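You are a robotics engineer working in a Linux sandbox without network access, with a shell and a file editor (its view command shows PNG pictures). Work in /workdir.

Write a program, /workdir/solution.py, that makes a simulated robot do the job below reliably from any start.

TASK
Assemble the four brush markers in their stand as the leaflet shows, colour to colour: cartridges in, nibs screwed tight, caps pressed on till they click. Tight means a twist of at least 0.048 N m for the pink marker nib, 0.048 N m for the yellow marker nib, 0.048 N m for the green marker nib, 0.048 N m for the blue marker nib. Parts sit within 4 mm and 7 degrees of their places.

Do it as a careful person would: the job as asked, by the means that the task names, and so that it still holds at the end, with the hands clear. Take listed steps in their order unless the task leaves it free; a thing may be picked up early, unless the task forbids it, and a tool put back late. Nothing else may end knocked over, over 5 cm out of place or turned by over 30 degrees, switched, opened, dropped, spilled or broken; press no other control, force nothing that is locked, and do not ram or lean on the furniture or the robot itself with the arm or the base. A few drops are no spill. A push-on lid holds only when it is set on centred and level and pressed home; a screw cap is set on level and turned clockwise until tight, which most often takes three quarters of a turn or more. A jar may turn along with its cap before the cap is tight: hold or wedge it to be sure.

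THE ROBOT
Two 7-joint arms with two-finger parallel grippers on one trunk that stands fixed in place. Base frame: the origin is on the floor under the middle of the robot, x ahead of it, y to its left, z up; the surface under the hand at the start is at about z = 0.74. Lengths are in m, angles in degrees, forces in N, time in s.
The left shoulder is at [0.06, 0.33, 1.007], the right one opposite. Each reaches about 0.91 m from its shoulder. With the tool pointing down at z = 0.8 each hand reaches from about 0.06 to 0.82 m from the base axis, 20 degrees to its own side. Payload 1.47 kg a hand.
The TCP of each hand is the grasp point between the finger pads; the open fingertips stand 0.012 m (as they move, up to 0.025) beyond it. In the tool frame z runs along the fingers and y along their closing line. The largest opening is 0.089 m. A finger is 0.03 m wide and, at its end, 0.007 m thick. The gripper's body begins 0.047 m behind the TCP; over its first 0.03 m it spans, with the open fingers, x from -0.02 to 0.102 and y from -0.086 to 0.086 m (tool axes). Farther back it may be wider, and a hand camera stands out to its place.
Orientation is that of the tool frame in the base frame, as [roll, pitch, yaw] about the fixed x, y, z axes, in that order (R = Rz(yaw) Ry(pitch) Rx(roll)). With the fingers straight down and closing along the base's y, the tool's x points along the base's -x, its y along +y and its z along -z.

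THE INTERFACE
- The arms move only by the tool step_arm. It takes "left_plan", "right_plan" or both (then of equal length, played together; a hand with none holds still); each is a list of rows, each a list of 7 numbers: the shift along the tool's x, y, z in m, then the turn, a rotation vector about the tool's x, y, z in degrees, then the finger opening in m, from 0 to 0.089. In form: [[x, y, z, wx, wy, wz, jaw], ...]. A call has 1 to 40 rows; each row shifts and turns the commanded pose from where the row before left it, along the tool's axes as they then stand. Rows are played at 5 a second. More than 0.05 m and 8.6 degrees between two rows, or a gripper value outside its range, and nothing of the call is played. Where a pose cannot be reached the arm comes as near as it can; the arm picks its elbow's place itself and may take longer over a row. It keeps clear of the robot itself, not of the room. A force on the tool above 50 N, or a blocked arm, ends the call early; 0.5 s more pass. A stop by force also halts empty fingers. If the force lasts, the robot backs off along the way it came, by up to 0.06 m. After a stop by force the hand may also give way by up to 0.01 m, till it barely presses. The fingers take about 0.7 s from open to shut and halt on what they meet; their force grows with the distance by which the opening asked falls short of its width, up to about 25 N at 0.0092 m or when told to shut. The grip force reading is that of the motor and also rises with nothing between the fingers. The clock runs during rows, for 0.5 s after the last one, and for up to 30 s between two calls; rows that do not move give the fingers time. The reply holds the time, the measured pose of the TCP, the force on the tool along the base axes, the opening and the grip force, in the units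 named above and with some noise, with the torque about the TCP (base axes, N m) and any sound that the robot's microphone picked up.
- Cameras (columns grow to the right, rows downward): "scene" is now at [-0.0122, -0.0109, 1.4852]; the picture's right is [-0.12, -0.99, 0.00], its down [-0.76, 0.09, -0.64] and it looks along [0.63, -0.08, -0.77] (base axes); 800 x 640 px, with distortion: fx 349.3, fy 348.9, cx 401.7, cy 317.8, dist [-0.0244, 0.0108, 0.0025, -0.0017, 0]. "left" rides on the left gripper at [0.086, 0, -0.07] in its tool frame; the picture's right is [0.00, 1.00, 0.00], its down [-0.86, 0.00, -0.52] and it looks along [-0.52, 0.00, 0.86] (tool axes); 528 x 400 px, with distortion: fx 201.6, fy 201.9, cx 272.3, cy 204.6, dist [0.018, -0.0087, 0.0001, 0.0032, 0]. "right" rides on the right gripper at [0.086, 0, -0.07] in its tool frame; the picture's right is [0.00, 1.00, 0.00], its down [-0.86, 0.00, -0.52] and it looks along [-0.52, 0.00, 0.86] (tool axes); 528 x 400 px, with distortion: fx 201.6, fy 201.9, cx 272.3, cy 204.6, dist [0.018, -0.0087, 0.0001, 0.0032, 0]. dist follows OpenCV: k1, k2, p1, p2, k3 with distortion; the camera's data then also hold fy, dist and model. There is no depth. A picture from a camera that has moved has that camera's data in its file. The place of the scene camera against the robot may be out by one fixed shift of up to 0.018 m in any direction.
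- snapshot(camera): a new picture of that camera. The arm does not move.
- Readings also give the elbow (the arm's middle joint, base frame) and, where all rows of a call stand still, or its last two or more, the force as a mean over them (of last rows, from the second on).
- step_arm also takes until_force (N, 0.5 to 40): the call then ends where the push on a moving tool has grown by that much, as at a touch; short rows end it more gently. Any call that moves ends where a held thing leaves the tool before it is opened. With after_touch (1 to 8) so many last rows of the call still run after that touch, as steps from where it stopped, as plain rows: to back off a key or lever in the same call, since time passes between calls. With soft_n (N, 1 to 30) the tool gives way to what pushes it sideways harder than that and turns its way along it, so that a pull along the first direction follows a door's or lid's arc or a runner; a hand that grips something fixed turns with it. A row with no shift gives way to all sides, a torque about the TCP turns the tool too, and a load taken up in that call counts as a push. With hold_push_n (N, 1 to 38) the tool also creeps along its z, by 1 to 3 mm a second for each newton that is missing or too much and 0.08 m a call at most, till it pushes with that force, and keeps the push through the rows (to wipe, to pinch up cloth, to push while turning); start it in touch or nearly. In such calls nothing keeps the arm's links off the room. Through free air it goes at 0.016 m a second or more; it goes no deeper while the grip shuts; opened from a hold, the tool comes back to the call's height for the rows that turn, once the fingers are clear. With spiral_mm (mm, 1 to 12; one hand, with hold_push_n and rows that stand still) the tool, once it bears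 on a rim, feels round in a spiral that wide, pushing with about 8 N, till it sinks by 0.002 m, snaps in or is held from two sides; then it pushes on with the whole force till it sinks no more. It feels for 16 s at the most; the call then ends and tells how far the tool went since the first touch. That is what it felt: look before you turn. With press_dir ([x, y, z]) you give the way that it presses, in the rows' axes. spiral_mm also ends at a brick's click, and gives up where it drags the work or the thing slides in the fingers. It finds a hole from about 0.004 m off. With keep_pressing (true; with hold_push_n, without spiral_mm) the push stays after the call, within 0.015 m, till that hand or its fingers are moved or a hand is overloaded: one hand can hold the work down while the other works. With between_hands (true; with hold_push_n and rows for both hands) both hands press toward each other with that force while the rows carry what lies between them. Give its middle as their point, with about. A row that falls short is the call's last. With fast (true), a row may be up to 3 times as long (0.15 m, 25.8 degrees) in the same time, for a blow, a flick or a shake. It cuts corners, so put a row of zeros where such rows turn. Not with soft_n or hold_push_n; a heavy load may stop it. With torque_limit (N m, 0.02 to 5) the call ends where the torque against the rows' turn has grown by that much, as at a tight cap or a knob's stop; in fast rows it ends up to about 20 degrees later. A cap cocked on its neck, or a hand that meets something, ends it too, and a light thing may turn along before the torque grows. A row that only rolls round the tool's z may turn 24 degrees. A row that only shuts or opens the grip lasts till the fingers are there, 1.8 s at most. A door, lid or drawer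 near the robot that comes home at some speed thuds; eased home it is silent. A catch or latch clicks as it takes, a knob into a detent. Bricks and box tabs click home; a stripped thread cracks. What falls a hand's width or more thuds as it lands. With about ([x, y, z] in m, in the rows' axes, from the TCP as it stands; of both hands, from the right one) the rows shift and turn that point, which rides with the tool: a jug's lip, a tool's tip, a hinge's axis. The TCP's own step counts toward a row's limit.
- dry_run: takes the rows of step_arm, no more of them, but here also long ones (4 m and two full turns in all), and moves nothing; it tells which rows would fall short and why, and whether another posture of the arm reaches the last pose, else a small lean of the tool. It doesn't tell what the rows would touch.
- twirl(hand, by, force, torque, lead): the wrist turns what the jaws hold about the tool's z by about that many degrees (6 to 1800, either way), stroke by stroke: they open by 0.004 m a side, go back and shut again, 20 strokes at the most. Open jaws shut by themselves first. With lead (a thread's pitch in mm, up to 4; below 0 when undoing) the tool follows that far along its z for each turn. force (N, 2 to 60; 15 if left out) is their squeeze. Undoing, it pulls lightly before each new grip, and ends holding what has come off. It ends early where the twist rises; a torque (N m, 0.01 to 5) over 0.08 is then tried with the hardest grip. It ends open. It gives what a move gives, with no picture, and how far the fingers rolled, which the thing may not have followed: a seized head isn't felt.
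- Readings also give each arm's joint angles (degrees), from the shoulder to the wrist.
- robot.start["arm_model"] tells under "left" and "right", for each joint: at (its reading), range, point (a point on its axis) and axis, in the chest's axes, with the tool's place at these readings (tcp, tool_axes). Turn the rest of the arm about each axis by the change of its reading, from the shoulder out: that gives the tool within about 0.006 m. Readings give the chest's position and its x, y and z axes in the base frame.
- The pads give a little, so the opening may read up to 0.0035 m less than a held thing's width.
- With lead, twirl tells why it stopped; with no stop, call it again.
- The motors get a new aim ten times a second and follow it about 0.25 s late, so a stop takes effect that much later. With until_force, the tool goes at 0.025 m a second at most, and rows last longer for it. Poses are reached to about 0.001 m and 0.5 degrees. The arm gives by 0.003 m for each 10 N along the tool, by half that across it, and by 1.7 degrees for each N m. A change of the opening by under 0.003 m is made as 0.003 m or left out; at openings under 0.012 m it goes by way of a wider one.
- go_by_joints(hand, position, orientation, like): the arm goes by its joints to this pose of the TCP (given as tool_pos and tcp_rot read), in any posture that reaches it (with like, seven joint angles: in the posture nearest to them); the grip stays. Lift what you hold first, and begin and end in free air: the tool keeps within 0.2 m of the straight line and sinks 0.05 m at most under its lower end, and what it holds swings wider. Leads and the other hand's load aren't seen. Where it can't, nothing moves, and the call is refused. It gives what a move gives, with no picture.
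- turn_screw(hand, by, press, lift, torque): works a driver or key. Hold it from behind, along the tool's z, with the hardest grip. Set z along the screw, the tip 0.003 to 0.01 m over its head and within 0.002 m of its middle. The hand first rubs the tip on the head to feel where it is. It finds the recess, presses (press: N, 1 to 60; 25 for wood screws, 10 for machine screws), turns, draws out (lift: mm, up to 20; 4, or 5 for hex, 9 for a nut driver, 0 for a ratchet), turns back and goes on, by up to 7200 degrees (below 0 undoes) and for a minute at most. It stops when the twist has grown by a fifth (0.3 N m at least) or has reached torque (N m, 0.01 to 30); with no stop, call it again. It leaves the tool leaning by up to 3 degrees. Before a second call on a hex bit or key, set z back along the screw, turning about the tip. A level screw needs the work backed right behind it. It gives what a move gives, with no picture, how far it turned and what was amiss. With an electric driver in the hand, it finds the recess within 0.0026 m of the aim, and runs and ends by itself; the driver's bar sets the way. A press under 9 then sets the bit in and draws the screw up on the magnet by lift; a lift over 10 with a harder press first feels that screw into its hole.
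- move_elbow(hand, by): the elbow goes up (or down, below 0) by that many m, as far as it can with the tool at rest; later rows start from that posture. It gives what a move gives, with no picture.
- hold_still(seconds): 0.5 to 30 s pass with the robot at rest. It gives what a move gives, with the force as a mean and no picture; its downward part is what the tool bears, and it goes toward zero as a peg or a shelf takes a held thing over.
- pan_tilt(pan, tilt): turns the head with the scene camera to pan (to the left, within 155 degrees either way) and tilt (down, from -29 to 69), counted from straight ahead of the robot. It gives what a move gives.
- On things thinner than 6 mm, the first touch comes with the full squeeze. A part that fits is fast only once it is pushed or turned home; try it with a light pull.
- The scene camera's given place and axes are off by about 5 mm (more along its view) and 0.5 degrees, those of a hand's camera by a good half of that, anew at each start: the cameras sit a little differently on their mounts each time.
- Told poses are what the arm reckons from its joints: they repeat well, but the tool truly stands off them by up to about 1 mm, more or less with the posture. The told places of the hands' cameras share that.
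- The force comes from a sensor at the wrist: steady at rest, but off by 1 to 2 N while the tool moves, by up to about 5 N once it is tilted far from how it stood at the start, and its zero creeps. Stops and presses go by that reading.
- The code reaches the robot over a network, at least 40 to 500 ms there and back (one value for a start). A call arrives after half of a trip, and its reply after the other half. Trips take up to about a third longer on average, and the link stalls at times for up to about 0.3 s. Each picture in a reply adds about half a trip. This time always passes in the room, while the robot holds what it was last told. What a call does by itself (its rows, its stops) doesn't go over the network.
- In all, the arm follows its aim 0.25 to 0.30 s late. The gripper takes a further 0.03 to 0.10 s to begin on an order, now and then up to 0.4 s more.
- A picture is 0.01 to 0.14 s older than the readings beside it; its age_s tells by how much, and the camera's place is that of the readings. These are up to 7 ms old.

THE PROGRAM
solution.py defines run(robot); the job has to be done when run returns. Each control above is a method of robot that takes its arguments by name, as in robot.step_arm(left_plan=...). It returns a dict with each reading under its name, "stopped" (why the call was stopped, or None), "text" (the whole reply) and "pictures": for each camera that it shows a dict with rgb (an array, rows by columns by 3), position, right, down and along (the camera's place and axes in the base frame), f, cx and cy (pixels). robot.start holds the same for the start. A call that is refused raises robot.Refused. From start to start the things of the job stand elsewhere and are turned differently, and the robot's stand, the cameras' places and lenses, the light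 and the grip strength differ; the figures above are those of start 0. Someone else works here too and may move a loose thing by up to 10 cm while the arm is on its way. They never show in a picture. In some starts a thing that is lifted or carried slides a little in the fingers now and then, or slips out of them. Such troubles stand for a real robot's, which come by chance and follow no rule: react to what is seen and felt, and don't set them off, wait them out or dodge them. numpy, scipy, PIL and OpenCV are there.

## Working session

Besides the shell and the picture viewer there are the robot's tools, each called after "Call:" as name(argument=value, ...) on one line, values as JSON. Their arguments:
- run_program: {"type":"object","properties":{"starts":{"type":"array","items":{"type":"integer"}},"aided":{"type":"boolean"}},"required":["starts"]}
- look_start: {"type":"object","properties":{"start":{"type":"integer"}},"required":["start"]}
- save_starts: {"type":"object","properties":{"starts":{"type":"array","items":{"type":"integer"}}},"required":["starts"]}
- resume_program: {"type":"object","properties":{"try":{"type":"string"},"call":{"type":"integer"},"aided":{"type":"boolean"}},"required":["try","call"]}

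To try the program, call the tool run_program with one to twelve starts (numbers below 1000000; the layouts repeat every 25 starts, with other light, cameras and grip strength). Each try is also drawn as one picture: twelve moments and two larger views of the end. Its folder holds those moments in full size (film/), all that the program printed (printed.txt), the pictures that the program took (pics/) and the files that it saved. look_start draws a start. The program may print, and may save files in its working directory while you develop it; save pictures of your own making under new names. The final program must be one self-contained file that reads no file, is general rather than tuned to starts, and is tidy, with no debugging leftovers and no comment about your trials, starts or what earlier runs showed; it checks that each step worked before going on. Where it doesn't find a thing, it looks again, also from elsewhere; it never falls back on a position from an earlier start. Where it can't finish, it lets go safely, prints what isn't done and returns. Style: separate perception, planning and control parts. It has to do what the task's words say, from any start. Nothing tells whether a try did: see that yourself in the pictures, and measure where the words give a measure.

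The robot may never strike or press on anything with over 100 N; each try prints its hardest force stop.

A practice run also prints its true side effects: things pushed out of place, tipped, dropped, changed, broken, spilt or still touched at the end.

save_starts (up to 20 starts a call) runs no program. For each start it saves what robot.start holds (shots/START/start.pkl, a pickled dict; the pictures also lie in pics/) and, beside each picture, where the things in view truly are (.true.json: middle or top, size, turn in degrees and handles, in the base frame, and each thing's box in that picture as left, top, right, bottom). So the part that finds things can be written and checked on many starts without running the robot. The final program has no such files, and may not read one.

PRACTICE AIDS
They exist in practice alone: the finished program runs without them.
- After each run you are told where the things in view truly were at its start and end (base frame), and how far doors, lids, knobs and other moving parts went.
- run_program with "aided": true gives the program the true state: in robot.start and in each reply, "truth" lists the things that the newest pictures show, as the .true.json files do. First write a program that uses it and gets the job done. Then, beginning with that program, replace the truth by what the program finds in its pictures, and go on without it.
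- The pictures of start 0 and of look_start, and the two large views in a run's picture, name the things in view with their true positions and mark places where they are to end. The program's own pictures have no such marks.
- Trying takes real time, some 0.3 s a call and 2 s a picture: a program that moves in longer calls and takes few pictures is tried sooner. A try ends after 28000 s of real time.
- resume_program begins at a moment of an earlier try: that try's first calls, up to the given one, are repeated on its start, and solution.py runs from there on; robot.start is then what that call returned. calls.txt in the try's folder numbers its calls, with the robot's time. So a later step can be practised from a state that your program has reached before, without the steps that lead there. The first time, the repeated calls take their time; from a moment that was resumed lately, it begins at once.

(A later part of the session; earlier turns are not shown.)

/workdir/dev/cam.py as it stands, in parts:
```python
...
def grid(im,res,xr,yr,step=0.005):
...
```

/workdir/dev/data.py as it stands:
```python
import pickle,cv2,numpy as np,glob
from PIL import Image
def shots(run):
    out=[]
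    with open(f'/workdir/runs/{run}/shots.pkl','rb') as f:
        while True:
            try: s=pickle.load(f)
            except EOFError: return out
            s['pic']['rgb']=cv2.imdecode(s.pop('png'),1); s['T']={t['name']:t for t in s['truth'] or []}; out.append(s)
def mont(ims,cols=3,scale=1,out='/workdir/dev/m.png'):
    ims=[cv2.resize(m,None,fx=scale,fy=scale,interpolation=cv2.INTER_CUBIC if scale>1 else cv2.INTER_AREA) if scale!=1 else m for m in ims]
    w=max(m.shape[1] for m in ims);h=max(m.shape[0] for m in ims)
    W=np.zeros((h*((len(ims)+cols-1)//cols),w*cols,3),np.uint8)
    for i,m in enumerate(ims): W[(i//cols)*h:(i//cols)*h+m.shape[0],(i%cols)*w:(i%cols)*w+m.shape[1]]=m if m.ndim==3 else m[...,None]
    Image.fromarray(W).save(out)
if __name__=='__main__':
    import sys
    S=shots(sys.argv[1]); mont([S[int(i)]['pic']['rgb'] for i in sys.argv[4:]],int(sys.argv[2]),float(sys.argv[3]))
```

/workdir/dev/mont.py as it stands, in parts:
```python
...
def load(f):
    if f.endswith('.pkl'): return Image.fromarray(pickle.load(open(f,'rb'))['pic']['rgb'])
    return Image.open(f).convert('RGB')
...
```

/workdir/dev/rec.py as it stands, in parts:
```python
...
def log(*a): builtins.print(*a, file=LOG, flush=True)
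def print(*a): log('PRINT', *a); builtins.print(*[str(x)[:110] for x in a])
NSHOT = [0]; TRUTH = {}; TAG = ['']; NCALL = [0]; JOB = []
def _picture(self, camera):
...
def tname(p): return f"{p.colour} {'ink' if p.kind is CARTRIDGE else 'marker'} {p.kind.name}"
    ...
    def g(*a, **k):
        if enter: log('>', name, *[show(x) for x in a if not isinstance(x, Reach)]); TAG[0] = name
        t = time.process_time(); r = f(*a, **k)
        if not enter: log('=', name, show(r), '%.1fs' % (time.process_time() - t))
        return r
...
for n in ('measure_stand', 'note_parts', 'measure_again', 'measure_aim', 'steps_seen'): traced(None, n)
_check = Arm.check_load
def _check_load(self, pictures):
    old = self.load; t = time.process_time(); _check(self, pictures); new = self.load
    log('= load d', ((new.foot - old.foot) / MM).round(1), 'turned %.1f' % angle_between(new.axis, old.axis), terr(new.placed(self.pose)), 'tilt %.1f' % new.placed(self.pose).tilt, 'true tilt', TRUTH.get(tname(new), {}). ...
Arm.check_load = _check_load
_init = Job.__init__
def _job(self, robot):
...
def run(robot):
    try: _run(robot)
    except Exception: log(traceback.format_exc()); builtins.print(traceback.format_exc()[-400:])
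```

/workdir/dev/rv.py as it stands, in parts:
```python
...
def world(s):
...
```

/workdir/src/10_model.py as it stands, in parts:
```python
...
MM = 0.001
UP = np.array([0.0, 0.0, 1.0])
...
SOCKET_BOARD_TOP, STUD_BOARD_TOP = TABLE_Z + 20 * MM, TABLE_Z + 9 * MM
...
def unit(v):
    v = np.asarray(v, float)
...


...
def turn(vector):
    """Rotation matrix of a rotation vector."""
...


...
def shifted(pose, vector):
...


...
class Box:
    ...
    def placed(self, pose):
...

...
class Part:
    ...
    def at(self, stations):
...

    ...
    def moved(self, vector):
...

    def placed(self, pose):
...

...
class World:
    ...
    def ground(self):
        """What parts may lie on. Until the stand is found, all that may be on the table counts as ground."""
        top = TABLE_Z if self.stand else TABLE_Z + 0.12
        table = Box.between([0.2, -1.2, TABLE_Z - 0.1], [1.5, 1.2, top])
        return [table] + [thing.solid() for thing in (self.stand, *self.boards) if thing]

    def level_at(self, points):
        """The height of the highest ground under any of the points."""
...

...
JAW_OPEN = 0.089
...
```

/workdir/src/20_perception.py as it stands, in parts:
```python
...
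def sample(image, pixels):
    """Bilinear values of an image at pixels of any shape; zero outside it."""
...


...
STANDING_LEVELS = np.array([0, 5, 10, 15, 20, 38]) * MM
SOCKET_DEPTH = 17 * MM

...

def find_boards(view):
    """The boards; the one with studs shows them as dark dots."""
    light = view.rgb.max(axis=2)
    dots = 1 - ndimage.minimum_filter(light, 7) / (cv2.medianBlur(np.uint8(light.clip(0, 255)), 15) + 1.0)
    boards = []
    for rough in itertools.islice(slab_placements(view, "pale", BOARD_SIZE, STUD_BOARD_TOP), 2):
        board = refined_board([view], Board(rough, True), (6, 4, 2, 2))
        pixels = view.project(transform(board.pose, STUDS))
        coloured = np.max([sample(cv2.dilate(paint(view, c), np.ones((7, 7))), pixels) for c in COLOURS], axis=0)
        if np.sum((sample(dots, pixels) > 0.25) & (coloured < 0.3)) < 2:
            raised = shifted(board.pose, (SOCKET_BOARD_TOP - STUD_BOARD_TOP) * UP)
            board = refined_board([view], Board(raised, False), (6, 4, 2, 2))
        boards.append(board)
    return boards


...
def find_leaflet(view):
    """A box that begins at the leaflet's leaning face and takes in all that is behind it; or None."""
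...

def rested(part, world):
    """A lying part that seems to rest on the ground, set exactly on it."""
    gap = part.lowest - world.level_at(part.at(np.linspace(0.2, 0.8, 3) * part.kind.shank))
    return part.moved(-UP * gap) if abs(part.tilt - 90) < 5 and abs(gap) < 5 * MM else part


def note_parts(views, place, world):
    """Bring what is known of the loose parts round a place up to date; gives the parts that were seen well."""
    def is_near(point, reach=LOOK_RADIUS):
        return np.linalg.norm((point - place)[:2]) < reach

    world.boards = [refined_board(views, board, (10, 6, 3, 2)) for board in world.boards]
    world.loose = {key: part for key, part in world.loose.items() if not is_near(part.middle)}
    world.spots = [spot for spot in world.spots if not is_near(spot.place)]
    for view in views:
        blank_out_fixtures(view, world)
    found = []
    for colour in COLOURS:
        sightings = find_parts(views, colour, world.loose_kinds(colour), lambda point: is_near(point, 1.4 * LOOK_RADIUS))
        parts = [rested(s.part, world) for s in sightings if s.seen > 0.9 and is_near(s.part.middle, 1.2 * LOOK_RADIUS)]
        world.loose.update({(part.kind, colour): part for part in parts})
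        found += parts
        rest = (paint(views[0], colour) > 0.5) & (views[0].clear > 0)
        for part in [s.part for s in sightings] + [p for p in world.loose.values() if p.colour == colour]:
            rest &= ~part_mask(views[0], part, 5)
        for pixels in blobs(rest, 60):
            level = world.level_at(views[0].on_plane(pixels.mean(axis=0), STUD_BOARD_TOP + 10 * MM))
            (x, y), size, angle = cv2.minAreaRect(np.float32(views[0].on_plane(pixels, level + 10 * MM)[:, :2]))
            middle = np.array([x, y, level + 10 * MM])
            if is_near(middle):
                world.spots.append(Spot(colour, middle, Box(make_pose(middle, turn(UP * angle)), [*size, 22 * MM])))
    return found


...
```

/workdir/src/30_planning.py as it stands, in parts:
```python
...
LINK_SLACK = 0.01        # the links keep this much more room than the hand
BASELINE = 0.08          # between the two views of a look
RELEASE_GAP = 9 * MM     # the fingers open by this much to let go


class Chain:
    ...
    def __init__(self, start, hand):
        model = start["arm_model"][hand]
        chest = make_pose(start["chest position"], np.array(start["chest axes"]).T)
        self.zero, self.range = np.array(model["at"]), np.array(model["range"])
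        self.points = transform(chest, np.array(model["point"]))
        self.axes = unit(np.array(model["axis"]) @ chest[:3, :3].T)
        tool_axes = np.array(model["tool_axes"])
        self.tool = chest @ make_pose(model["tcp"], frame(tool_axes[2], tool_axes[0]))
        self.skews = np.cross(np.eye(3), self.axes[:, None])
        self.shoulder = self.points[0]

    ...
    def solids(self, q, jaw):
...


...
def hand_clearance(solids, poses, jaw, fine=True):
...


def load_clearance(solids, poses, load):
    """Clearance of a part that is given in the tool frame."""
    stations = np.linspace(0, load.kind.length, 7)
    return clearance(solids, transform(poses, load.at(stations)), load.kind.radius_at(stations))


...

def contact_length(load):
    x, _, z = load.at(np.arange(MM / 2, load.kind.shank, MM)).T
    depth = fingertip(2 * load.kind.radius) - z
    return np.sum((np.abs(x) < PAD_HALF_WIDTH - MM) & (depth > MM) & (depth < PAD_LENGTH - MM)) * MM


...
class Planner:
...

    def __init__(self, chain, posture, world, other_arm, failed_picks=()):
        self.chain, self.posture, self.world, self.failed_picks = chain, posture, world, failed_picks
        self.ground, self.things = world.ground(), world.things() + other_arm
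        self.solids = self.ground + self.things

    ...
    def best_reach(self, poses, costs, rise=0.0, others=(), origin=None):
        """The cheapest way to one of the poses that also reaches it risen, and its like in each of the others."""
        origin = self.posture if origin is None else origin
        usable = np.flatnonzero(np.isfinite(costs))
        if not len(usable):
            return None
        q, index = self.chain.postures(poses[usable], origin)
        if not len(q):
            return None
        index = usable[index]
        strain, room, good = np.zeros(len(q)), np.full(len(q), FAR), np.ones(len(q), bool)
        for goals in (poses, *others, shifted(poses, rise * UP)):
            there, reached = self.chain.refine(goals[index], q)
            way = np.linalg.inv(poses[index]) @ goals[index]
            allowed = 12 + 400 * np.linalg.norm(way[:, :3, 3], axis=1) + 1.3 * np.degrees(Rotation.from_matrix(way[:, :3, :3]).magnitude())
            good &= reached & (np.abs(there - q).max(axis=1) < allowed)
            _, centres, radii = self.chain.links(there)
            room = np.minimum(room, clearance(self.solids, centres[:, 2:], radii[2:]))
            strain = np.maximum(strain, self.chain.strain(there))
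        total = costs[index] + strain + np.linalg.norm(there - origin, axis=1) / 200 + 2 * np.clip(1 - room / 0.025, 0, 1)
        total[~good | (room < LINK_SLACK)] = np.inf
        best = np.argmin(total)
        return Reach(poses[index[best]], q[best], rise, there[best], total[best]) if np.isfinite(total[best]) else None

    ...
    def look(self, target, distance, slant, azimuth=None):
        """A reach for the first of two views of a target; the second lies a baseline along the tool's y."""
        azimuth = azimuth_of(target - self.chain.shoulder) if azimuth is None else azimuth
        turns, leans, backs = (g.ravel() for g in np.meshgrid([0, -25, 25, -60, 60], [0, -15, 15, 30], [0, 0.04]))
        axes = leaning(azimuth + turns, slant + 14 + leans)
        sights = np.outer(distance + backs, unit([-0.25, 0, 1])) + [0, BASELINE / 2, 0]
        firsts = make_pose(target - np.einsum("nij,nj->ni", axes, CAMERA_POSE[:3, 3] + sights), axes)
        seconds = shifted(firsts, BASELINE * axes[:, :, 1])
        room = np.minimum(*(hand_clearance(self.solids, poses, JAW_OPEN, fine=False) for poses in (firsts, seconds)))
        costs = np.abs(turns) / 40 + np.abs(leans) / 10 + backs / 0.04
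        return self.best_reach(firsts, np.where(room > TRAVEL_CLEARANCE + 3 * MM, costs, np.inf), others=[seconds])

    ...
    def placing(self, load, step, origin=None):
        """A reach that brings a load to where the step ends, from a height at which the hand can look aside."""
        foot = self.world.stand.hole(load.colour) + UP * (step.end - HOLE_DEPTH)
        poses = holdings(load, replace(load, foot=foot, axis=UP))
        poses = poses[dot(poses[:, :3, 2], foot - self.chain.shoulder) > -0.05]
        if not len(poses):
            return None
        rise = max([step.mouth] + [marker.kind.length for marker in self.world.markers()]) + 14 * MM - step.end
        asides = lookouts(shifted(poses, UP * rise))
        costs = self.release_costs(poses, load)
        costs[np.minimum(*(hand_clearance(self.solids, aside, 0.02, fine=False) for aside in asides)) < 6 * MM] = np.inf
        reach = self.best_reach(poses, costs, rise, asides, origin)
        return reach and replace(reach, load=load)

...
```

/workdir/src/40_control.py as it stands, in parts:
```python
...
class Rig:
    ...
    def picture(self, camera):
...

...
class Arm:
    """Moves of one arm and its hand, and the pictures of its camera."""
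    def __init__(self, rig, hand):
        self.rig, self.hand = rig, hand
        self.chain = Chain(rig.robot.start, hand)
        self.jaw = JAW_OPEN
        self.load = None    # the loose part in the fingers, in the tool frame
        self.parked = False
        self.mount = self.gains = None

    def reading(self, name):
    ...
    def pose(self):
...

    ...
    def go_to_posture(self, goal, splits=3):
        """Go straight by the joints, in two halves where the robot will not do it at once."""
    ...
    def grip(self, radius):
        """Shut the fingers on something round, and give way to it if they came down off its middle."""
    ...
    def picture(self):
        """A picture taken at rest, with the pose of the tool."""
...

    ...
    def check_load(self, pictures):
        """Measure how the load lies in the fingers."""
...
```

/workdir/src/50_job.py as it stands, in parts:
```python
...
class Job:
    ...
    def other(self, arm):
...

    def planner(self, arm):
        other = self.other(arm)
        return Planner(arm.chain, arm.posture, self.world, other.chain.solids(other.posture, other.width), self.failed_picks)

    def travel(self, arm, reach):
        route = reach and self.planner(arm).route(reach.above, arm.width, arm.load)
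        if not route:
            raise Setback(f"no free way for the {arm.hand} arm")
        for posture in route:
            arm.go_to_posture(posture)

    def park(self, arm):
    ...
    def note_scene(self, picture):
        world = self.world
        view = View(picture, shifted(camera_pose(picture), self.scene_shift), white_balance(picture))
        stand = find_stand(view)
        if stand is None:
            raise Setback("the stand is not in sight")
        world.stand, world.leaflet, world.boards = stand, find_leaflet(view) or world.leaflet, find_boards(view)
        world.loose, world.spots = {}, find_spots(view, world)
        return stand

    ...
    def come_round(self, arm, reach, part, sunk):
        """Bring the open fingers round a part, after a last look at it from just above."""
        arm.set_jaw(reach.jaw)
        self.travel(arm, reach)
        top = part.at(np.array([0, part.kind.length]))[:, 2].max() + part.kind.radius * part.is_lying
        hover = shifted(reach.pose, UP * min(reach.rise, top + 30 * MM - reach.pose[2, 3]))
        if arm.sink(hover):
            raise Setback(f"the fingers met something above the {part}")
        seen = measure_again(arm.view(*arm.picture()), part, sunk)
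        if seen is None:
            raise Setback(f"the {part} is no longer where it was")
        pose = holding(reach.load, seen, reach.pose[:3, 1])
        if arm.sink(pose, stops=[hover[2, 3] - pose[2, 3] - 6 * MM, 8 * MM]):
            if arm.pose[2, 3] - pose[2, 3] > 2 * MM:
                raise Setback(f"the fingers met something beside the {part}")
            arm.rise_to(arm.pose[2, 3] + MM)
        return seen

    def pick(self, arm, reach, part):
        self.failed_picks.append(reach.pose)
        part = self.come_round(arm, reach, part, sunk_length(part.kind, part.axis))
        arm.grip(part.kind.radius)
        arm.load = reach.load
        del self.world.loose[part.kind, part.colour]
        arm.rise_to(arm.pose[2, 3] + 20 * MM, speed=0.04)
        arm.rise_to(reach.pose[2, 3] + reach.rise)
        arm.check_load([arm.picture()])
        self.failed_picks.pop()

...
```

View /workdir/dev/m.png

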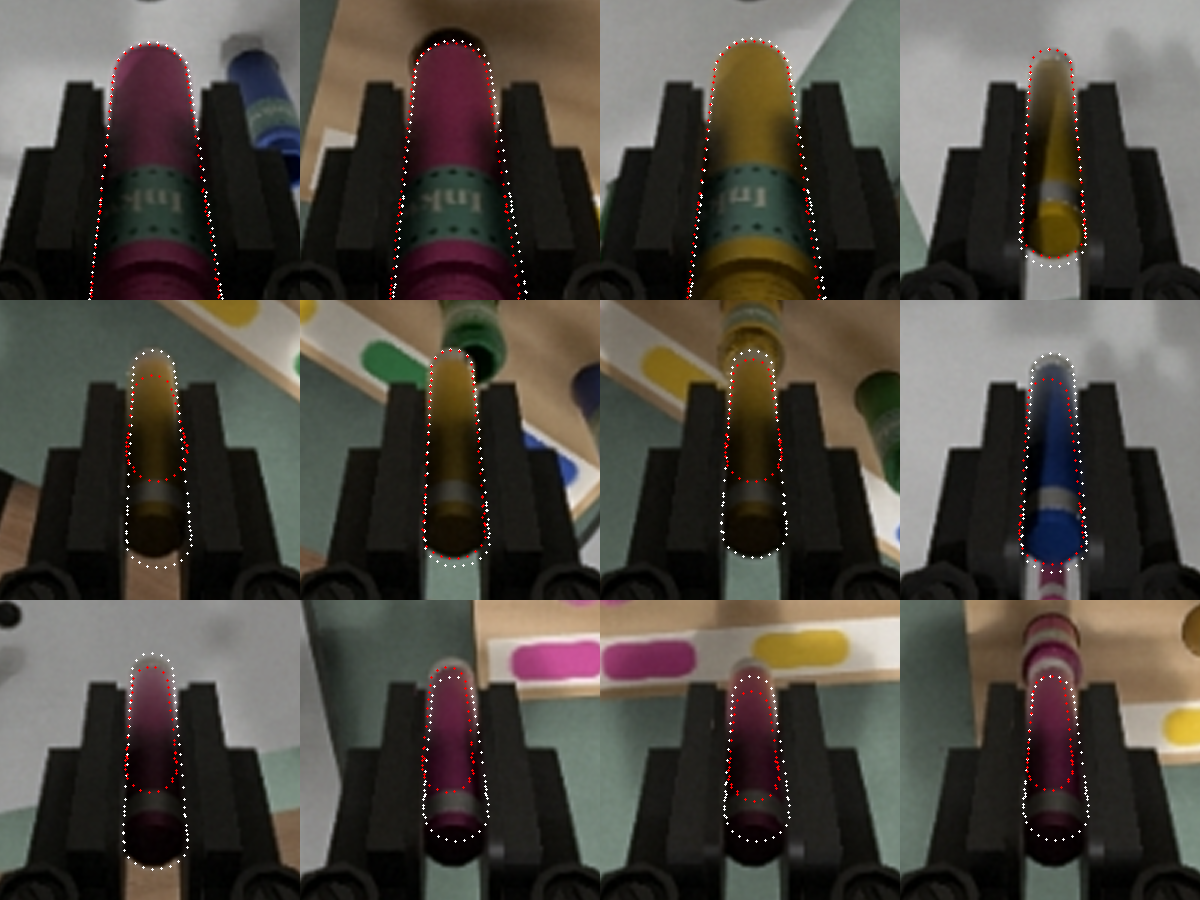

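```bash
cd /workdir && python3 - <<'E'
import sys; sys.path.insert(0,'/workdir/dev')
from rv import *
S=shots('015_start0'); last=None
for k,s in enumerate(S):
    t=s['T'].get('marker stand')
    if t and t['centre']!=last: print(k,s['tag'],s['state']['time_s'],t); last=t['centre']
E
grep -c TOUCH runs/015_start0/log.txt; grep -n 'REFUSED' -B3 runs/015_start0/log.txt | cut -c1-200 | head -24; sed -n '/add_part  barrel in the stand yellow/,/add_part  barrel in the stand green/p' runs/015_start0/log.txt | tail -16 | cut -c1-200
```

```text
0 survey 7.9 {'name': 'marker stand', 'centre': [0.522, -0.08, 0.759], 'size': [0.26, 0.096, 0.038], 'yaw': -96.0, 'tilt': 0, 'foot_top_z': [0.74, 0.778]}
131 look_for 976.6 {'name': 'marker stand', 'centre': [0.537, -0.1, 0.759], 'size': [0.26, 0.096, 0.038], 'yaw': -105.0, 'tilt': 0, 'foot_top_z': [0.74, 0.778]}
132 pick 991.3 {'name': 'marker stand', 'centre': [0.558, -0.119, 0.759], 'size': [0.26, 0.096, 0.038], 'yaw': -117.0, 'tilt': 0, 'foot_top_z': [0.74, 0.778]}
96
278-> look_for  cartridge pink [480.  234.3 795. ] 
279-  #222  271.6 go r n0 [ 330.  -519.7 1029.8] q [ 21 -54 -40 140 -34  78  17] F [0.2, 0.0, 0.1] T [0.01, 0.02, 0.02] w 0.0889 dq 2  
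280-  #223  272.9 st l n1 [ 329.6  520.4 1030.2] q [-16 -40 -17 142  -9  67  -7] F [0.4, 0.1, -0.3] T [-0.01, 0.06, 0.0] w 0.0889   
281:   REFUSED go_by_joints go_by_joints was refused: it found no way there; nothing moved
282-  #225  275.4 go l n0 [ 469.2  187.9 1040.9] q [-18 -43  37 153  71  28 -38] F [-0.1, -0.8, 0.4] T [0.1, 0.04, 0.09] w 0.0889 dq 2  
283:   REFUSED go_by_joints go_by_joints was refused: it found no way there; nothing moved
284-  #227  277.1 go l n0 [435.1 166.3 958.7] q [-22 -47  65 159 112  12 -53] F [0.3, -1.0, 0.4] T [0.11, 0.09, 0.11] w 0.0889 dq 1  
285:   REFUSED go_by_joints go_by_joints was refused: it found no way there; nothing moved
286:   REFUSED go_by_joints go_by_joints was refused: it found no way there; nothing moved
--
504-  #408  482.9 st l n2 [422.7 168.4 844.1] q [-44 -30  76 153  61  27 -37] F [0.0, -0.1, -0.1] T [0.02, 0.0, 0.0] w 0.0889   
505-   shot 59 left look_for
506-= note_parts [<pink cartridge [492.2 225.8 773.9] tilt 0.1 az -6 err [-0.8  0.8 -1.1]>, <green cartridge [492.6 166.1 774.3] tilt 0.0 az 167 err [-0.4  1.1 -0.7]>] 0.8s
507:   REFUSED go_by_joints go_by_joints was refused: it found no way there; nothing moved
508:   REFUSED go_by_joints go_by_joints was refused: it found no way there; nothing moved
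509-  #412  485.2 go l n0 [401.3 148.  834.8] q [-38 -36  84 157  76  20 -34] F [0.4, -0.4, 0.0] T [0.05, 0.06, 0.02] w 0.0889 dq 3  
510:   REFUSED go_by_joints go_by_joints was refused: it found no way there; nothing moved
511-  #414  486.2 go l n0 [390.7 145.1 830.6] q [-36 -39  88 159  82  17 -32] F [0.3, -0.3, -0.1] T [0.04, 0.04, 0.01] w 0.0889 dq 2  
512:   REFUSED go_by_joints go_by_joints was refused: it found no way there; nothing moved
  #100  121.0 st l n2 [501.5 -93.5 908.5] q [  7  35  50  93 -39  62  69] F [0.1, 0.2, -0.3] T [-0.02, 0.03, 0.0] w 0.0192   
   shot 17 left take_aim
= load d [ 0.1 -0.1 -0.3] turned 0.1 err [-0.8  0.6 -1.2] tilt 0.2 true tilt 0 0.0s
= measure_aim [533.9 -48.3 777.9] 0.0s
  #102  122.3 st l n2 [532.6 -49.  907.8] q [  1  33  50  96 -37  59  63] F [0.4, -0.3, 0.1] T [0.04, 0.08, 0.0] w 0.0192   
  #103  125.5 st l n13f [533.8 -47.4 845.7] q [  3  38  46  99 -43  53  67] F [0.2, 0.1, -0.2] T [-0.02, 0.03, 0.0] w 0.0192   
  #104  126.5 st l n2 [533.8 -47.2 845.5] q [  3  38  46  99 -43  53  67] F [0.2, 0.0, -0.2] T [0.0, 0.03, 0.01] w 0.0192   
   shot 18 left take_aim
= load d [0.4 0.  0.2] turned 0.1 err [-1.  -0.1 -1.3] tilt 0.5 true tilt 0 0.0s
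  #106  127.5 st l n1f [532.7 -48.5 842.7] q [  2  38  46  99 -43  52  67] F [0.2, 0.2, -0.2] T [-0.03, 0.04, 0.0] w 0.0192   
  #107  128.4 st l n1f [532.4 -48.8 839.5] q [  3  38  45  99 -44  52  68] F [0.1, -0.1, -0.1] T [0.01, 0.03, 0.01] w 0.0192   
  #108  129.7 st l n7f [532.1 -48.8 832.3] q [  4  39  45 100 -44  51  68] F [-0.2, 0.3, -0.3] T [0.0, 0.07, 0.0] w 0.0192  stopped in row 4 (left hand): TOUCH;e row's l 
  #109  133.2 st l n13f [532.4 -48.1 810.1] q [  4  41  43 100 -45  48  69] F [-0.5, 0.3, 0.2] T [0.02, 0.06, 0.01] w 0.0192  stopped in row 13 (left hand): TOUCH;e row's  
  #110  134.2 st l n1 [533.3 -48.2 810. ] q [  4  41  43 100 -45  48  69] F [0.1, 0.1, 0.0] T [-0.02, 0.02, 0.0] w 0.0289   
  #111  135.8 st l n5 [533.5 -48.3 908.1] q [  2  32  48  96 -36  58  63] F [0.1, -0.1, -0.3] T [0.01, 0.03, 0.01] w 0.0289   
> add_part  barrel in the stand green
```

```bash
cd /workdir && awk '/shot 128 /,/shot 133 /' runs/015_start0/log.txt | cut -c1-250; python3 - <<'E'
import pickle
st=pickle.load(open('/workdir/runs/015_start0/start.pkl','rb')); print(st['arm_model']['left']['range'],st['arm_model']['right']['range'])
E
```

```text
   shot 128 right look_for
  #805  967.4 st r n3 [ 594.9 -321.   844.6] q [  35   42  -55   97 -126  -48  133] F [0.4, -0.3, -0.1] T [0.04, 0.03, 0.03] w 0.0889   
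  #806  968.5 st r n2 [ 594.9 -321.   844.6] q [  35   42  -56   97 -126  -48  133] F [0.3, -0.3, 0.0] T [0.03, 0.02, 0.03] w 0.0889   
   shot 129 right look_for
= note_parts [<yellow nib [ 687.4 -331.6  759. ] tilt 89.6 az 176 err [-0.6  1.4 -0. ]>, <yellow cap [ 666.8 -275.3  759.6] tilt 88.2 az 101 err [-0.2 -0.3  0.6]>, <blue nib [ 565.9 -279.5  758.9] tilt 89.7 az -22 err [-0.1  0.5 -0.1]>] 1.3s
> look_for  cartridge yellow [632.5  18.6 752.5] False
  #808  971.6 go r n0 [ 490.4 -181.8  936.6] q [  73   22  -68  108 -149  -48  153] F [0.5, -0.4, 0.0] T [0.04, 0.06, 0.03] w 0.0889 dq 2  
  #809  973.1 go r n0 [548.2  13.9 834.8] q [  60   54  -50   74 -130  -53  153] F [0.7, -0.6, -0.1] T [0.05, 0.07, 0.05] w 0.0889 dq 3  
  #810  974.2 st r n2 [548.2  13.8 834.9] q [  60   54  -50   74 -130  -53  153] F [0.3, -0.3, -0.2] T [0.03, 0.01, 0.03] w 0.0889   
   shot 130 right look_for
  #812  975.6 st r n3 [587.6 -44.4 836.7] q [  51   54  -48   74 -127  -54  144] F [-1.3, 11.8, 1.0] T [0.18, 0.08, -0.18] w 0.0892   
  #813  976.6 st r n2 [587.6 -44.5 836.6] q [  51   54  -48   74 -127  -54  144] F [-1.2, 11.6, 0.8] T [0.16, 0.07, -0.17] w 0.0892   
   shot 131 right look_for
= note_parts [<yellow cartridge [639.   10.3 745.4] tilt 90.2 az 71 err [ 0.   1.3 -0.6]>] 1.3s
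= fetching <reach cost 3.9 tilt 2 xaz 71 jaw 24 q [ 32  60   0  58  -1  64 -38] th 88 contact 24 foot [-52.   0.  23.]> 1.2s
> pick  right <yellow cartridge [639.   10.3 745.4] tilt 90.2 az 71 err [ 0.   1.3 -0.6]>
  #815  980.7 st r n1 [587.9 -46.5 837.7] q [  51   54  -48   74 -128  -54  143] F [-1.9, 7.9, 2.0] T [0.22, 0.06, 0.11] w 0.0255   
  #816  983.0 go r n0 [575.3 -32.1 880.4] q [  84   27  -51  123 -137   22  133] F [0.5, -0.2, 0.2] T [-0.03, 0.03, 0.04] w 0.0239 dq 2  
  #817  987.2 go r n0 [646.3  30.6 836.4] q [ 31  56   1  54  -2  72 -38] F [0.5, -0.7, -0.1] T [0.08, 0.06, 0.0] w 0.0239 dq 2  
  #818  990.2 st r n12f [646.1  30.9 780.9] q [ 32  59   1  58  -3  65 -38] F [0.4, -0.2, -0.1] T [0.01, 0.05, 0.01] w 0.0239   
  #819  991.3 st r n2 [646.1  30.9 781.3] q [ 32  59   1  58  -3  65 -38] F [0.4, -0.3, 0.0] T [0.02, 0.05, 0.01] w 0.0239   
   shot 132 right pick
= measure_again None 0.0s
PRINT Setback at 'cartridge in', yellow: the yellow cartridge is no longer where it was.
> withdraw 
  #821  993.6 st r n7 [645.9  31.2 929.6] q [ 32  55   2  39  -3  87 -38] F [0.4, -0.3, 0.0] T [0.03, 0.05, 0.0] w 0.0239   
> survey 
  #822  996.5 go r n0 [ 329.5 -520.1 1029.6] q [-16 -40 -17 142 -10  66  -6] F [0.2, -0.3, -0.1] T [0.03, 0.02, 0.01] w 0.0239 dq 0  
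  #823  997.6 pa r n0 [ 329.9 -520.1 1029.8] q [-16 -40 -17 142 -10  66  -6] F [0.4, -0.3, 0.0] T [0.03, 0.03, 0.02] w 0.0239   
   shot 133 scene survey
[[-175.0, 175.0], [-116.0, 118.0], [-175.0, 175.0], [-3.0, 181.0], [-175.0, 175.0], [-95.0, 178.0], [-175.0, 175.0]] [[-175.0, 175.0], [-116.0, 118.0], [-175.0, 175.0], [-3.0, 181.0], [-175.0, 175.0], [-95.0, 178.0], [-175.0, 175.0]]
```

View /workdir/runs/015_start0/film.png

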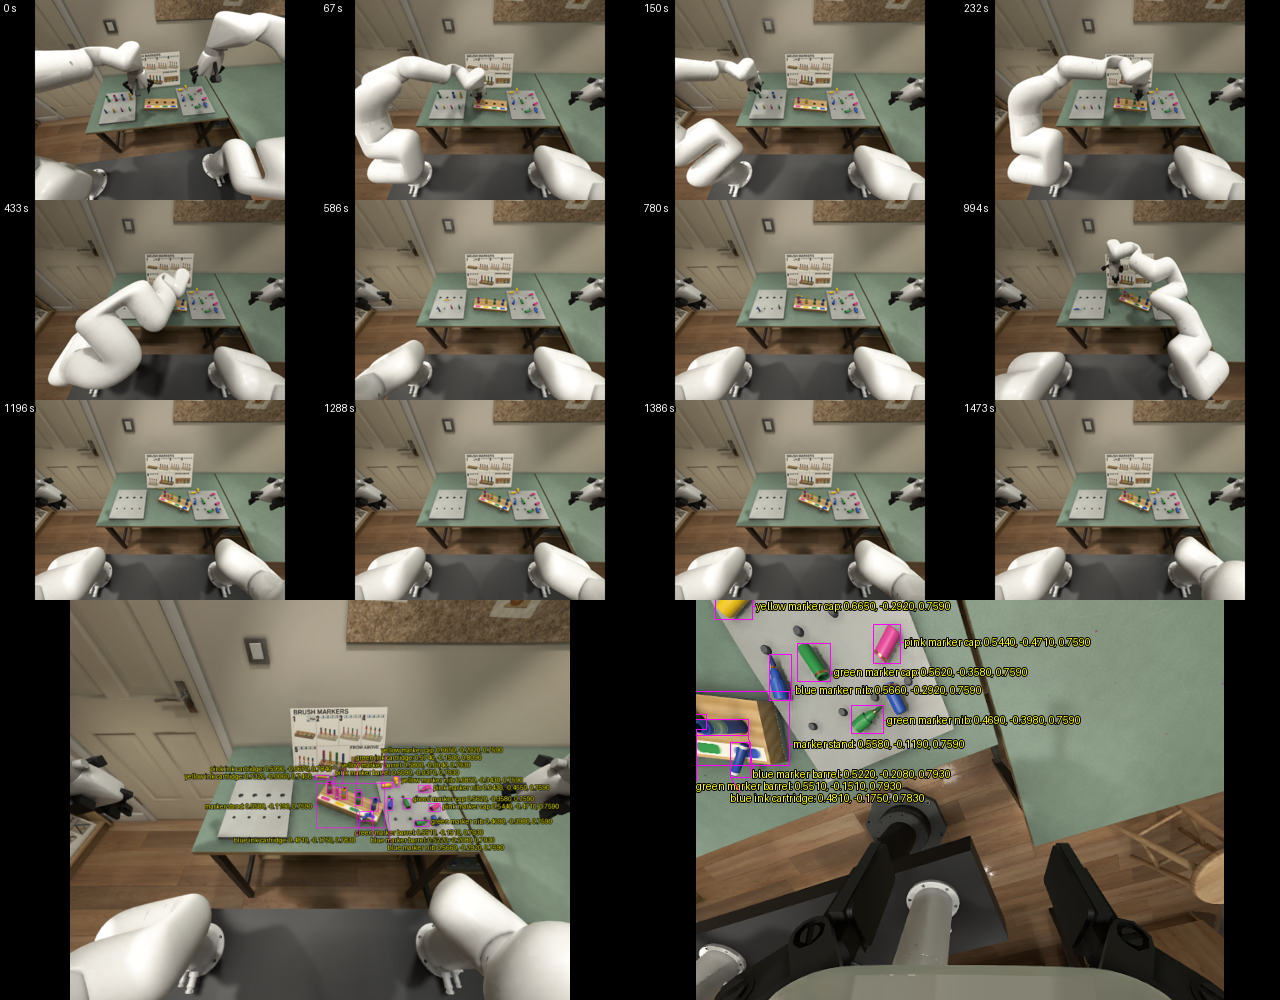

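```bash
cd /workdir && python3 - <<'E'
def sub(p,*pairs):
    s=open(p).read()
    for a,b in zip(pairs[::2],pairs[1::2]):
        assert s.count(a)==1,(p,a,s.count(a))
        s=s.replace(a,b)
    open(p,'w').write(s)
open('dev/sub.py','w').write('''def sub(p,*pairs):
    p='/workdir/src/'+{'m':'10_model.py','v':'20_perception.py','p':'30_planning.py','c':'40_control.py','j':'50_job.py','r':'../dev/rec.py'}[p]
    s=open(p).read()
    for a,b in zip(pairs[::2],pairs[1::2]):
        assert s.count(a)==1,(p,a,s.count(a))
        s=s.replace(a,b)
    open(p,'w').write(s)
def between(p,a,b,new):
    p='/workdir/src/'+{'m':'10_model.py','v':'20_perception.py','p':'30_planning.py','c':'40_control.py','j':'50_job.py','r':'../dev/rec.py'}[p]
    s=open(p).read(); assert s.count(a)==1,(a,s.count(a)); i=s.index(a); k=s.index(b,i+1) if b else len(s)
    open(p,'w').write(s[:i]+new+s[k:])
''')
import sys; sys.path.insert(0,'dev')
from sub import sub, between
sub('m','table = Box.between([0.2, -1.2,','table = Box.between([-0.3, -1.2,')
sub('p','''        self.zero, self.range = np.array(model["at"]), np.array(model["range"])
''','''        self.zero, self.range = np.array(model["at"]), np.array(model["range"])
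        self.range[3, 1] = min(self.range[3, 1], ELBOW_FOLD)
''','''RELEASE_GAP = 9 * MM     # the fingers open by this much to let go
''','''RELEASE_GAP = 9 * MM     # the fingers open by this much to let go
ELBOW_FOLD = 158         # folded farther, the arm comes too near to itself
''',
'''    def __init__(self, chain, posture, world, other_arm, failed_picks=()):
        self.chain, self.posture, self.world, self.failed_picks = chain, posture, world, failed_picks
''','''    def __init__(self, chain, posture, world, other_arm, failed_picks=(), refused=()):
        self.chain, self.posture, self.world = chain, posture, world
        self.failed_picks, self.refused = failed_picks, refused
''',
'''        total[~good | (room < LINK_SLACK)] = np.inf
''','''        total += sum(10.0 * (np.abs(there - posture).max(axis=1) < 20) for posture in self.refused)
        total[~good | (room < LINK_SLACK)] = np.inf
''',
'''        turns, leans, backs = (g.ravel() for g in np.meshgrid([0, -25, 25, -60, 60], [0, -15, 15, 30], [0, 0.04]))
''','''        turns, leans, backs = (grid.ravel() for grid in np.meshgrid([0, -25, 25, -60, 60, -95, 95], [0, -15, 15, 30], [0, 0.04]))
''',
'''        room = np.minimum(*(hand_clearance(self.solids, poses, JAW_OPEN, fine=False) for poses in (firsts, seconds)))
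''','''        room = sweep_clearance(self.solids, firsts, seconds, JAW_OPEN)
''',
'''def load_clearance(''','''def sweep_clearance(solids, starts, ends, jaw):
    """The hand's clearance on straight ways along which it does not turn."""
    ways = ends[:, :3, 3] - starts[:, :3, 3]
    shares = np.linspace(0, 1, int(np.linalg.norm(ways, axis=1).max() / (12 * MM)) + 2)
    return np.min([hand_clearance(solids, shifted(starts, share * ways), jaw, fine=False) for share in shares], axis=0)


def load_clearance(''',
'''        costs[np.minimum(*(hand_clearance(self.solids, aside, 0.02, fine=False) for aside in asides)) < 6 * MM] = np.inf
''','''        costs[sweep_clearance(self.solids, *asides, 2 * load.kind.radius) < 6 * MM] = np.inf
''')
sub('c','''        self.parked = False
        self.mount''','''        self.parked = False
        self.refused = []   # postures to which the robot would not go
        self.mount''')
sub('j','''other.chain.solids(other.posture, other.width), self.failed_picks)''','''other.chain.solids(other.posture, other.width),
                       self.failed_picks, arm.refused)''',
'''        for posture in route:
            arm.go_to_posture(posture)
''','''        arm.refused.append(reach.above)
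        for posture in route:
            arm.go_to_posture(posture)
        arm.refused.pop()
''',
'''        world.stand, world.leaflet, world.boards = stand, find_leaflet(view) or world.leaflet, find_boards(view)
''','''        world.stand, world.leaflet = stand, find_leaflet(view) or world.leaflet
        world.boards = find_boards(view, world.boards)
''')
sub('v','''def find_boards(view):
    """The boards; the one with studs shows them as dark dots."""''','''def find_boards(view, known):
    """The boards. The one with studs shows them as dark dots, but so do sockets once their parts are gone."""''',
'''        if np.sum((sample(dots, pixels) > 0.25) & (coloured < 0.3)) < 2:
''','''        studded = [other.studded for other in known if np.linalg.norm(other.pose[:3, 3] - board.pose[:3, 3]) < 0.15]
        if not (studded[0] if studded else np.sum((sample(dots, pixels) > 0.25) & (coloured < 0.3)) >= 2):
''')
between('v','def rested(','def note_parts','''def rested(part, world):
    """A part that seems to rest on the ground or in a socket, set exactly there."""
    level = world.level_at(part.at(np.linspace(0.2, 0.8, 3) * part.kind.shank))
    if part.tilt < 5 and abs(level - SOCKET_BOARD_TOP) < MM and part.lowest < level - SOCKET_DEPTH / 2:
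        level -= SOCKET_DEPTH
    gap = part.lowest - level
    return part.moved(-UP * gap) if abs(np.sin(np.radians(2 * part.tilt))) < 0.17 and abs(gap) < 6 * MM else part


''')
sub('v','SOCKET_DEPTH = 17 * MM','SOCKET_DEPTH = 16.2 * MM')
sub('j','''        return seen

    def pick''','''        return seen

    def pick''','''        arm.grip(part.kind.radius)
        arm.load = reach.load
''','''        arm.grip(part.kind.radius)
        arm.load = between_pads(part, arm.pose)
        arm.check_load([arm.picture()])
''')
sub('p','''def contact_length(''','''def between_pads(part, tool):
    """A part in the tool frame after the fingers have shut on it and centred it."""
    load = part.placed(np.linalg.inv(tool))
    return replace(load, foot=load.foot * [1, 0, 1], axis=unit(load.axis * [1, 0, 1]))


def contact_length(''')
between('r','_check = Arm.check_load','_init = Job','''def _check_load(self, pictures):
    t = TRUTH.get(tname(self.load)); p = self.load.placed(self.pose)
    if t: log('= load err(tool)', ((p.middle - t['centre']) @ self.pose[:3, :3] / MM).round(1), 'tilt %.0f' % p.tilt, 'true', t.get('tilt'))
Arm.check_load = _check_load
''')
sub('r','''def print(*a): log('PRINT', *a); builtins.print(*[str(x)[:110] for x in a])
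''','''class Abort(Exception): pass
NPRINT = [0]; LIMIT = 3
def print(*a):
    log('PRINT', *a); builtins.print(*[str(x)[:110] for x in a]); NPRINT[0] += 1
    if NPRINT[0] == LIMIT: raise Abort()
''','''    except Exception: log(''','''    except Abort: pass
    except Exception: log(''')
E
python3 dev/build.py dev/rec.py; python3 dev/pl.py 013_start4 | tail -5
```

```text
multiprocessing.pool.RemoteTraceback: 
"""
Traceback (most recent call last):
  File "/workdir/dev/pl.py", line 10, in go
    W.stand=find_stand(v); W.leaflet=find_leaflet(v); W.boards=find_boards(v); W.spots=find_spots(v,W)
                                                               ~~~~~~~~~~~^^^
TypeError: find_boards() missing 1 required positional argument: 'known'
"""

The above exception was the direct cause of the following exception:

Traceback (most recent call last):
  File "/workdir/dev/pl.py", line 43, in <module>
    with Pool(2) as Pl: print('\n'.join(Pl.map(go,sys.argv[1:])))
                                        ~~~~~~^^^^^^^^^^^^^^^^^
TypeError: find_boards() missing 1 required positional argument: 'known'
```

Call:
run_program(starts=[3,5,7,9], aided=true)

```text
start 3: the program ran to its end; ended at 486 s after 373 calls; force stops 0; side effects: none; picture: runs/016_start3/film.png
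truly, at the start (base frame, m): marker stand middle [0.618, -0.055, 0.759], turned -90.0 degrees; pink marker barrel middle [0.658, 0.285, 0.785], turned -90.0 degrees; pink ink cartridge middle [0.543, 0.225, 0.775], turned -90.0 degrees; yellow marker barrel middle [0.658, 0.165, 0.785], turned -90.0 degrees; yellow ink cartridge middle [0.543, 0.285, 0.775], turned -90.0 degrees; green marker barrel middle [0.658, 0.345, 0.785], turned -90.0 degrees; green ink cartridge middle [0.543, 0.165, 0.775], turned -90.0 degrees; blue marker barrel middle [0.658, 0.225, 0.785], turned -90.0 degrees; blue ink cartridge middle [0.543, 0.345, 0.775], turned -90.0 degrees; pink marker nib middle [0.737, -0.458, 0.759], turned 137.0 degrees; pink marker cap middle [0.725, -0.377, 0.759], turned 91.0 degrees; yellow marker nib middle [0.615, -0.339, 0.759], turned 170.0 degrees; yellow marker cap middle [0.543, -0.309, 0.759], turned -108.0 degrees; green marker nib middle [0.635, -0.283, 0.759], turned -114.0 degrees; green marker cap middle [0.525, -0.452, 0.759], turned -13.0 degrees; blue marker nib middle [0.662, -0.471, 0.759], turned 23.0 degrees
truly, at the end (base frame, m): marker stand middle [0.617, -0.055, 0.759], turned -90.0 degrees; pink marker barrel middle [0.626, 0.041, 0.793], turned -130.0 degrees; pink ink cartridge middle [0.626, 0.041, 0.819], turned -147.0 degrees; yellow marker barrel middle [0.625, -0.023, 0.793], turned -111.0 degrees; yellow ink cartridge middle [0.543, 0.285, 0.775], turned -90.0 degrees; green marker barrel middle [0.625, -0.087, 0.793], turned -65.0 degrees; green ink cartridge middle [0.543, 0.165, 0.775], turned -90.0 degrees; blue marker barrel middle [0.625, -0.151, 0.793], turned -155.0 degrees; blue ink cartridge middle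 [0.625, -0.151, 0.819], turned -52.0 degrees; pink marker nib middle [0.737, -0.458, 0.759], turned 137.0 degrees; pink marker cap middle [0.725, -0.377, 0.759], turned 91.0 degrees; yellow marker nib middle [0.615, -0.339, 0.759], turned 170.0 degrees; yellow marker cap middle [0.543, -0.309, 0.759], turned -108.0 degrees; green marker nib middle [0.635, -0.283, 0.759], turned -114.0 degrees; green marker cap middle [0.525, -0.452, 0.759], turned -13.0 degrees; blue marker nib middle [0.662, -0.471, 0.759], turned 23.0 degrees
Setback at 'cartridge in', yellow: the yellow cartridge was not found.
Setback at 'cartridge in', green: the green cartridge was not found.
Setback at 'cartridge in', yellow: the yellow cartridge was not found.
Not done: pink: nib set on; pink: nib screwed tight; pink: cap pressed on; yellow: cartridge in; yellow: nib s

start 5: the program ran to its end; ended at 558 s after 424 calls; force stops 0; side effects: none; picture: runs/016_start5/film.png
truly, at the start (base frame, m): marker stand middle [0.509, -0.081, 0.759], turned -89.0 degrees; pink marker barrel middle [0.558, 0.285, 0.785], turned -90.0 degrees; pink ink cartridge middle [0.443, 0.225, 0.775], turned -90.0 degrees; yellow marker barrel middle [0.558, 0.165, 0.785], turned -90.0 degrees; yellow ink cartridge middle [0.443, 0.285, 0.775], turned -90.0 degrees; green marker barrel middle [0.558, 0.345, 0.785], turned -90.0 degrees; green ink cartridge middle [0.443, 0.165, 0.775], turned -90.0 degrees; blue marker barrel middle [0.558, 0.225, 0.785], turned -90.0 degrees; blue ink cartridge middle [0.443, 0.345, 0.775], turned -90.0 degrees; pink marker nib middle [0.593, -0.432, 0.759], turned -156.0 degrees; pink marker cap middle [0.492, -0.302, 0.759], turned 66.0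 degrees; yellow marker nib middle [0.617, -0.386, 0.759], turned 161.0 degrees; yellow marker cap middle [0.388, -0.301, 0.759], turned -15.0 degrees; green marker nib middle [0.409, -0.451, 0.759], turned -1.0 degrees; green marker cap middle [0.408, -0.34, 0.759], turned -135.0 degrees; blue marker nib middle [0.636, -0.477, 0.759], turned 146.0 degrees
truly, at the end (base frame, m): marker stand middle [0.509, -0.081, 0.759], turned -89.0 degrees; pink marker barrel middle [0.515, 0.015, 0.793], turned -130.0 degrees; pink ink cartridge middle [0.515, 0.016, 0.819], turned -140.0 degrees; yellow marker barrel middle [0.516, -0.049, 0.793], turned -134.0 degrees; yellow ink cartridge middle [0.382, 0.267, 0.775], turned -92.0 degrees; green marker barrel middle [0.518, -0.113, 0.793], turned -161.0 degrees; green ink cartridge middle [0.518, -0.112, 0.819], turned 141.0 degrees; blue marker barrel middle [0.52, -0.177, 0.793], turned 125.0 degrees; blue ink cartridge middle [0.52, -0.177, 0.819], turned 111.0 degrees; pink marker nib middle [0.593, -0.432, 0.759], turned -156.0 degrees; pink marker cap middle [0.492, -0.302, 0.759], turned 66.0 degrees; yellow marker nib middle [0.617, -0.386, 0.759], turned 161.0 degrees; yellow marker cap middle [0.388, -0.301, 0.759], turned -15.0 degrees; green marker nib middle [0.409, -0.451, 0.759], turned -1.0 degrees; green marker cap middle [0.408, -0.34, 0.759], turned -135.0 degrees; blue marker nib middle [0.636, -0.477, 0.759], turned 146.0 degrees
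Setback at 'cartridge in', yellow: the yellow cartridge was not found.
Setback at 'cartridge in', yellow: the yellow cartridge was not found.
Setback at 'cartridge in', yellow: the yellow cartridge was not found.
Not done: pink: nib set on; pink: nib screwed tight; pink: cap pressed on; yellow: cartridge in; yellow: nib s

start 7: the program ran to its end; ended at 658 s after 540 calls; force stops 0; side effects: none; picture: runs/016_start7/film.png
truly, at the start (base frame, m): marker stand middle [0.582, -0.122, 0.759], turned -81.0 degrees; pink marker barrel middle [0.658, 0.235, 0.785], turned -90.0 degrees; pink ink cartridge middle [0.543, 0.175, 0.775], turned -90.0 degrees; yellow marker barrel middle [0.658, 0.115, 0.785], turned -90.0 degrees; yellow ink cartridge middle [0.543, 0.235, 0.775], turned -90.0 degrees; green marker barrel middle [0.658, 0.295, 0.785], turned -90.0 degrees; green ink cartridge middle [0.543, 0.115, 0.775], turned -90.0 degrees; blue marker barrel middle [0.658, 0.175, 0.785], turned -90.0 degrees; blue ink cartridge middle [0.543, 0.295, 0.775], turned -90.0 degrees; pink marker nib middle [0.653, -0.478, 0.759], turned 149.0 degrees; pink marker cap middle [0.55, -0.417, 0.759], turned -148.0 degrees; yellow marker nib middle [0.652, -0.367, 0.759], turned 78.0 degrees; yellow marker cap middle [0.656, -0.551, 0.759], turned -130.0 degrees; green marker nib middle [0.59, -0.489, 0.759], turned 106.0 degrees; green marker cap middle [0.641, -0.436, 0.759], turned -119.0 degrees; blue marker nib middle [0.532, -0.359, 0.759], turned -149.0 degrees
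truly, at the end (base frame, m): marker stand middle [0.582, -0.122, 0.759], turned -81.0 degrees; pink marker barrel middle [0.575, -0.026, 0.793], turned -125.0 degrees; pink ink cartridge middle [0.575, -0.025, 0.819], turned -164.0 degrees; yellow marker barrel middle [0.585, -0.089, 0.793], turned -119.0 degrees; yellow ink cartridge middle [0.585, -0.089, 0.819], turned -178.0 degrees; green marker barrel middle [0.595, -0.152, 0.793], turned -68.0 degrees; green ink cartridge middle [0.595, -0.152, 0.819], turned 99.0 degrees; blue marker barrel middle [0.606, -0.215, 0.793], turned -144.0 degrees; blue ink cartridge middle [0.605, -0.215, 0.819], turned 130.0 degrees; pink marker nib middle [0.575, -0.026, 0.862], turned 126.0 degrees; pink marker cap middle [0.55, -0.417, 0.759], turned -148.0 degrees; yellow marker nib middle [0.574, -0.369, 0.758], turned -98.0 degrees; yellow marker cap middle [0.657, -0.553, 0.759], turned -130.0 degrees; green marker nib middle [0.587, -0.478, 0.759], turned 106.0 degrees; green marker cap middle [0.641, -0.436, 0.759], turned -119.0 degrees; blue marker nib middle [0.523, -0.363, 0.758], turned -150.0 degrees
Setback at 'cartridge in', green: the place for the green cartridge is not as expected.
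Setback at 'cartridge in', green: the place for the green cartridge is not as expected.
Setback at 'nib set on', yellow: the yellow nib is no longer where it was.
Not done: pink: nib screwed tight; pink: cap pressed on; yellow: nib set on; yellow: nib screwed tight; yellow

start 9: the program ran to its end; ended at 486 s after 361 calls; force stops 0; side effects: none; picture: runs/016_start9/film.png
truly, at the start (base frame, m): marker stand middle [0.518, 0.045, 0.759], turned -90.0 degrees; pink marker barrel middle [0.558, 0.385, 0.785], turned -90.0 degrees; pink ink cartridge middle [0.443, 0.325, 0.775], turned -90.0 degrees; yellow marker barrel middle [0.558, 0.265, 0.785], turned -90.0 degrees; yellow ink cartridge middle [0.443, 0.385, 0.775], turned -90.0 degrees; green marker barrel middle [0.558, 0.445, 0.785], turned -90.0 degrees; green ink cartridge middle [0.443, 0.265, 0.775], turned -90.0 degrees; blue marker barrel middle [0.558, 0.325, 0.785], turned -90.0 degrees; blue ink cartridge middle [0.443, 0.445, 0.775], turned -90.0 degrees; pink marker nib middle [0.635, -0.215, 0.759], turned 80.0 degrees; pink marker cap middle [0.531, -0.348, 0.759], turned -168.0 degrees; yellow marker nib middle [0.46, -0.39, 0.759], turned -140.0 degrees; yellow marker cap middle [0.626, -0.273, 0.759], turned -155.0 degrees; green marker nib middle [0.523, -0.386, 0.759], turned 172.0 degrees; green marker cap middle [0.566, -0.307, 0.759], turned 167.0 degrees; blue marker nib middle [0.552, -0.207, 0.759], turned 42.0 degrees
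truly, at the end (base frame, m): marker stand middle [0.541, 0.043, 0.759], turned -101.0 degrees; pink marker barrel middle [0.567, 0.136, 0.793], turned -134.0 degrees; pink ink cartridge middle [0.567, 0.136, 0.819], turned -172.0 degrees; yellow marker barrel middle [0.555, 0.073, 0.793], turned -135.0 degrees; yellow ink cartridge middle [0.443, 0.385, 0.775], turned -90.0 degrees; green marker barrel middle [0.543, 0.01, 0.793], turned -145.0 degrees; green ink cartridge middle [0.443, 0.265, 0.775], turned -90.0 degrees; blue marker barrel middle [0.532, -0.053, 0.793], turned -165.0 degrees; blue ink cartridge middle [0.532, -0.053, 0.819], turned -113.0 degrees; pink marker nib middle [0.635, -0.215, 0.759], turned 80.0 degrees; pink marker cap middle [0.531, -0.348, 0.759], turned -168.0 degrees; yellow marker nib middle [0.46, -0.39, 0.759], turned -140.0 degrees; yellow marker cap middle [0.626, -0.273, 0.759], turned -155.0 degrees; green marker nib middle [0.523, -0.386, 0.759], turned 172.0 degrees; green marker cap middle [0.566, -0.307, 0.759], turned 167.0 degrees; blue marker nib middle [0.552, -0.207, 0.759], turned 42.0 degrees
Setback at 'cartridge in', yellow: the yellow cartridge was not found.
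Setback at 'cartridge in', green: the green cartridge was not found.
Setback at 'cartridge in', yellow: the yellow cartridge was not found.
Not done: pink: nib set on; pink: nib screwed tight; pink: cap pressed on; yellow: cartridge in; yellow: nib s
```

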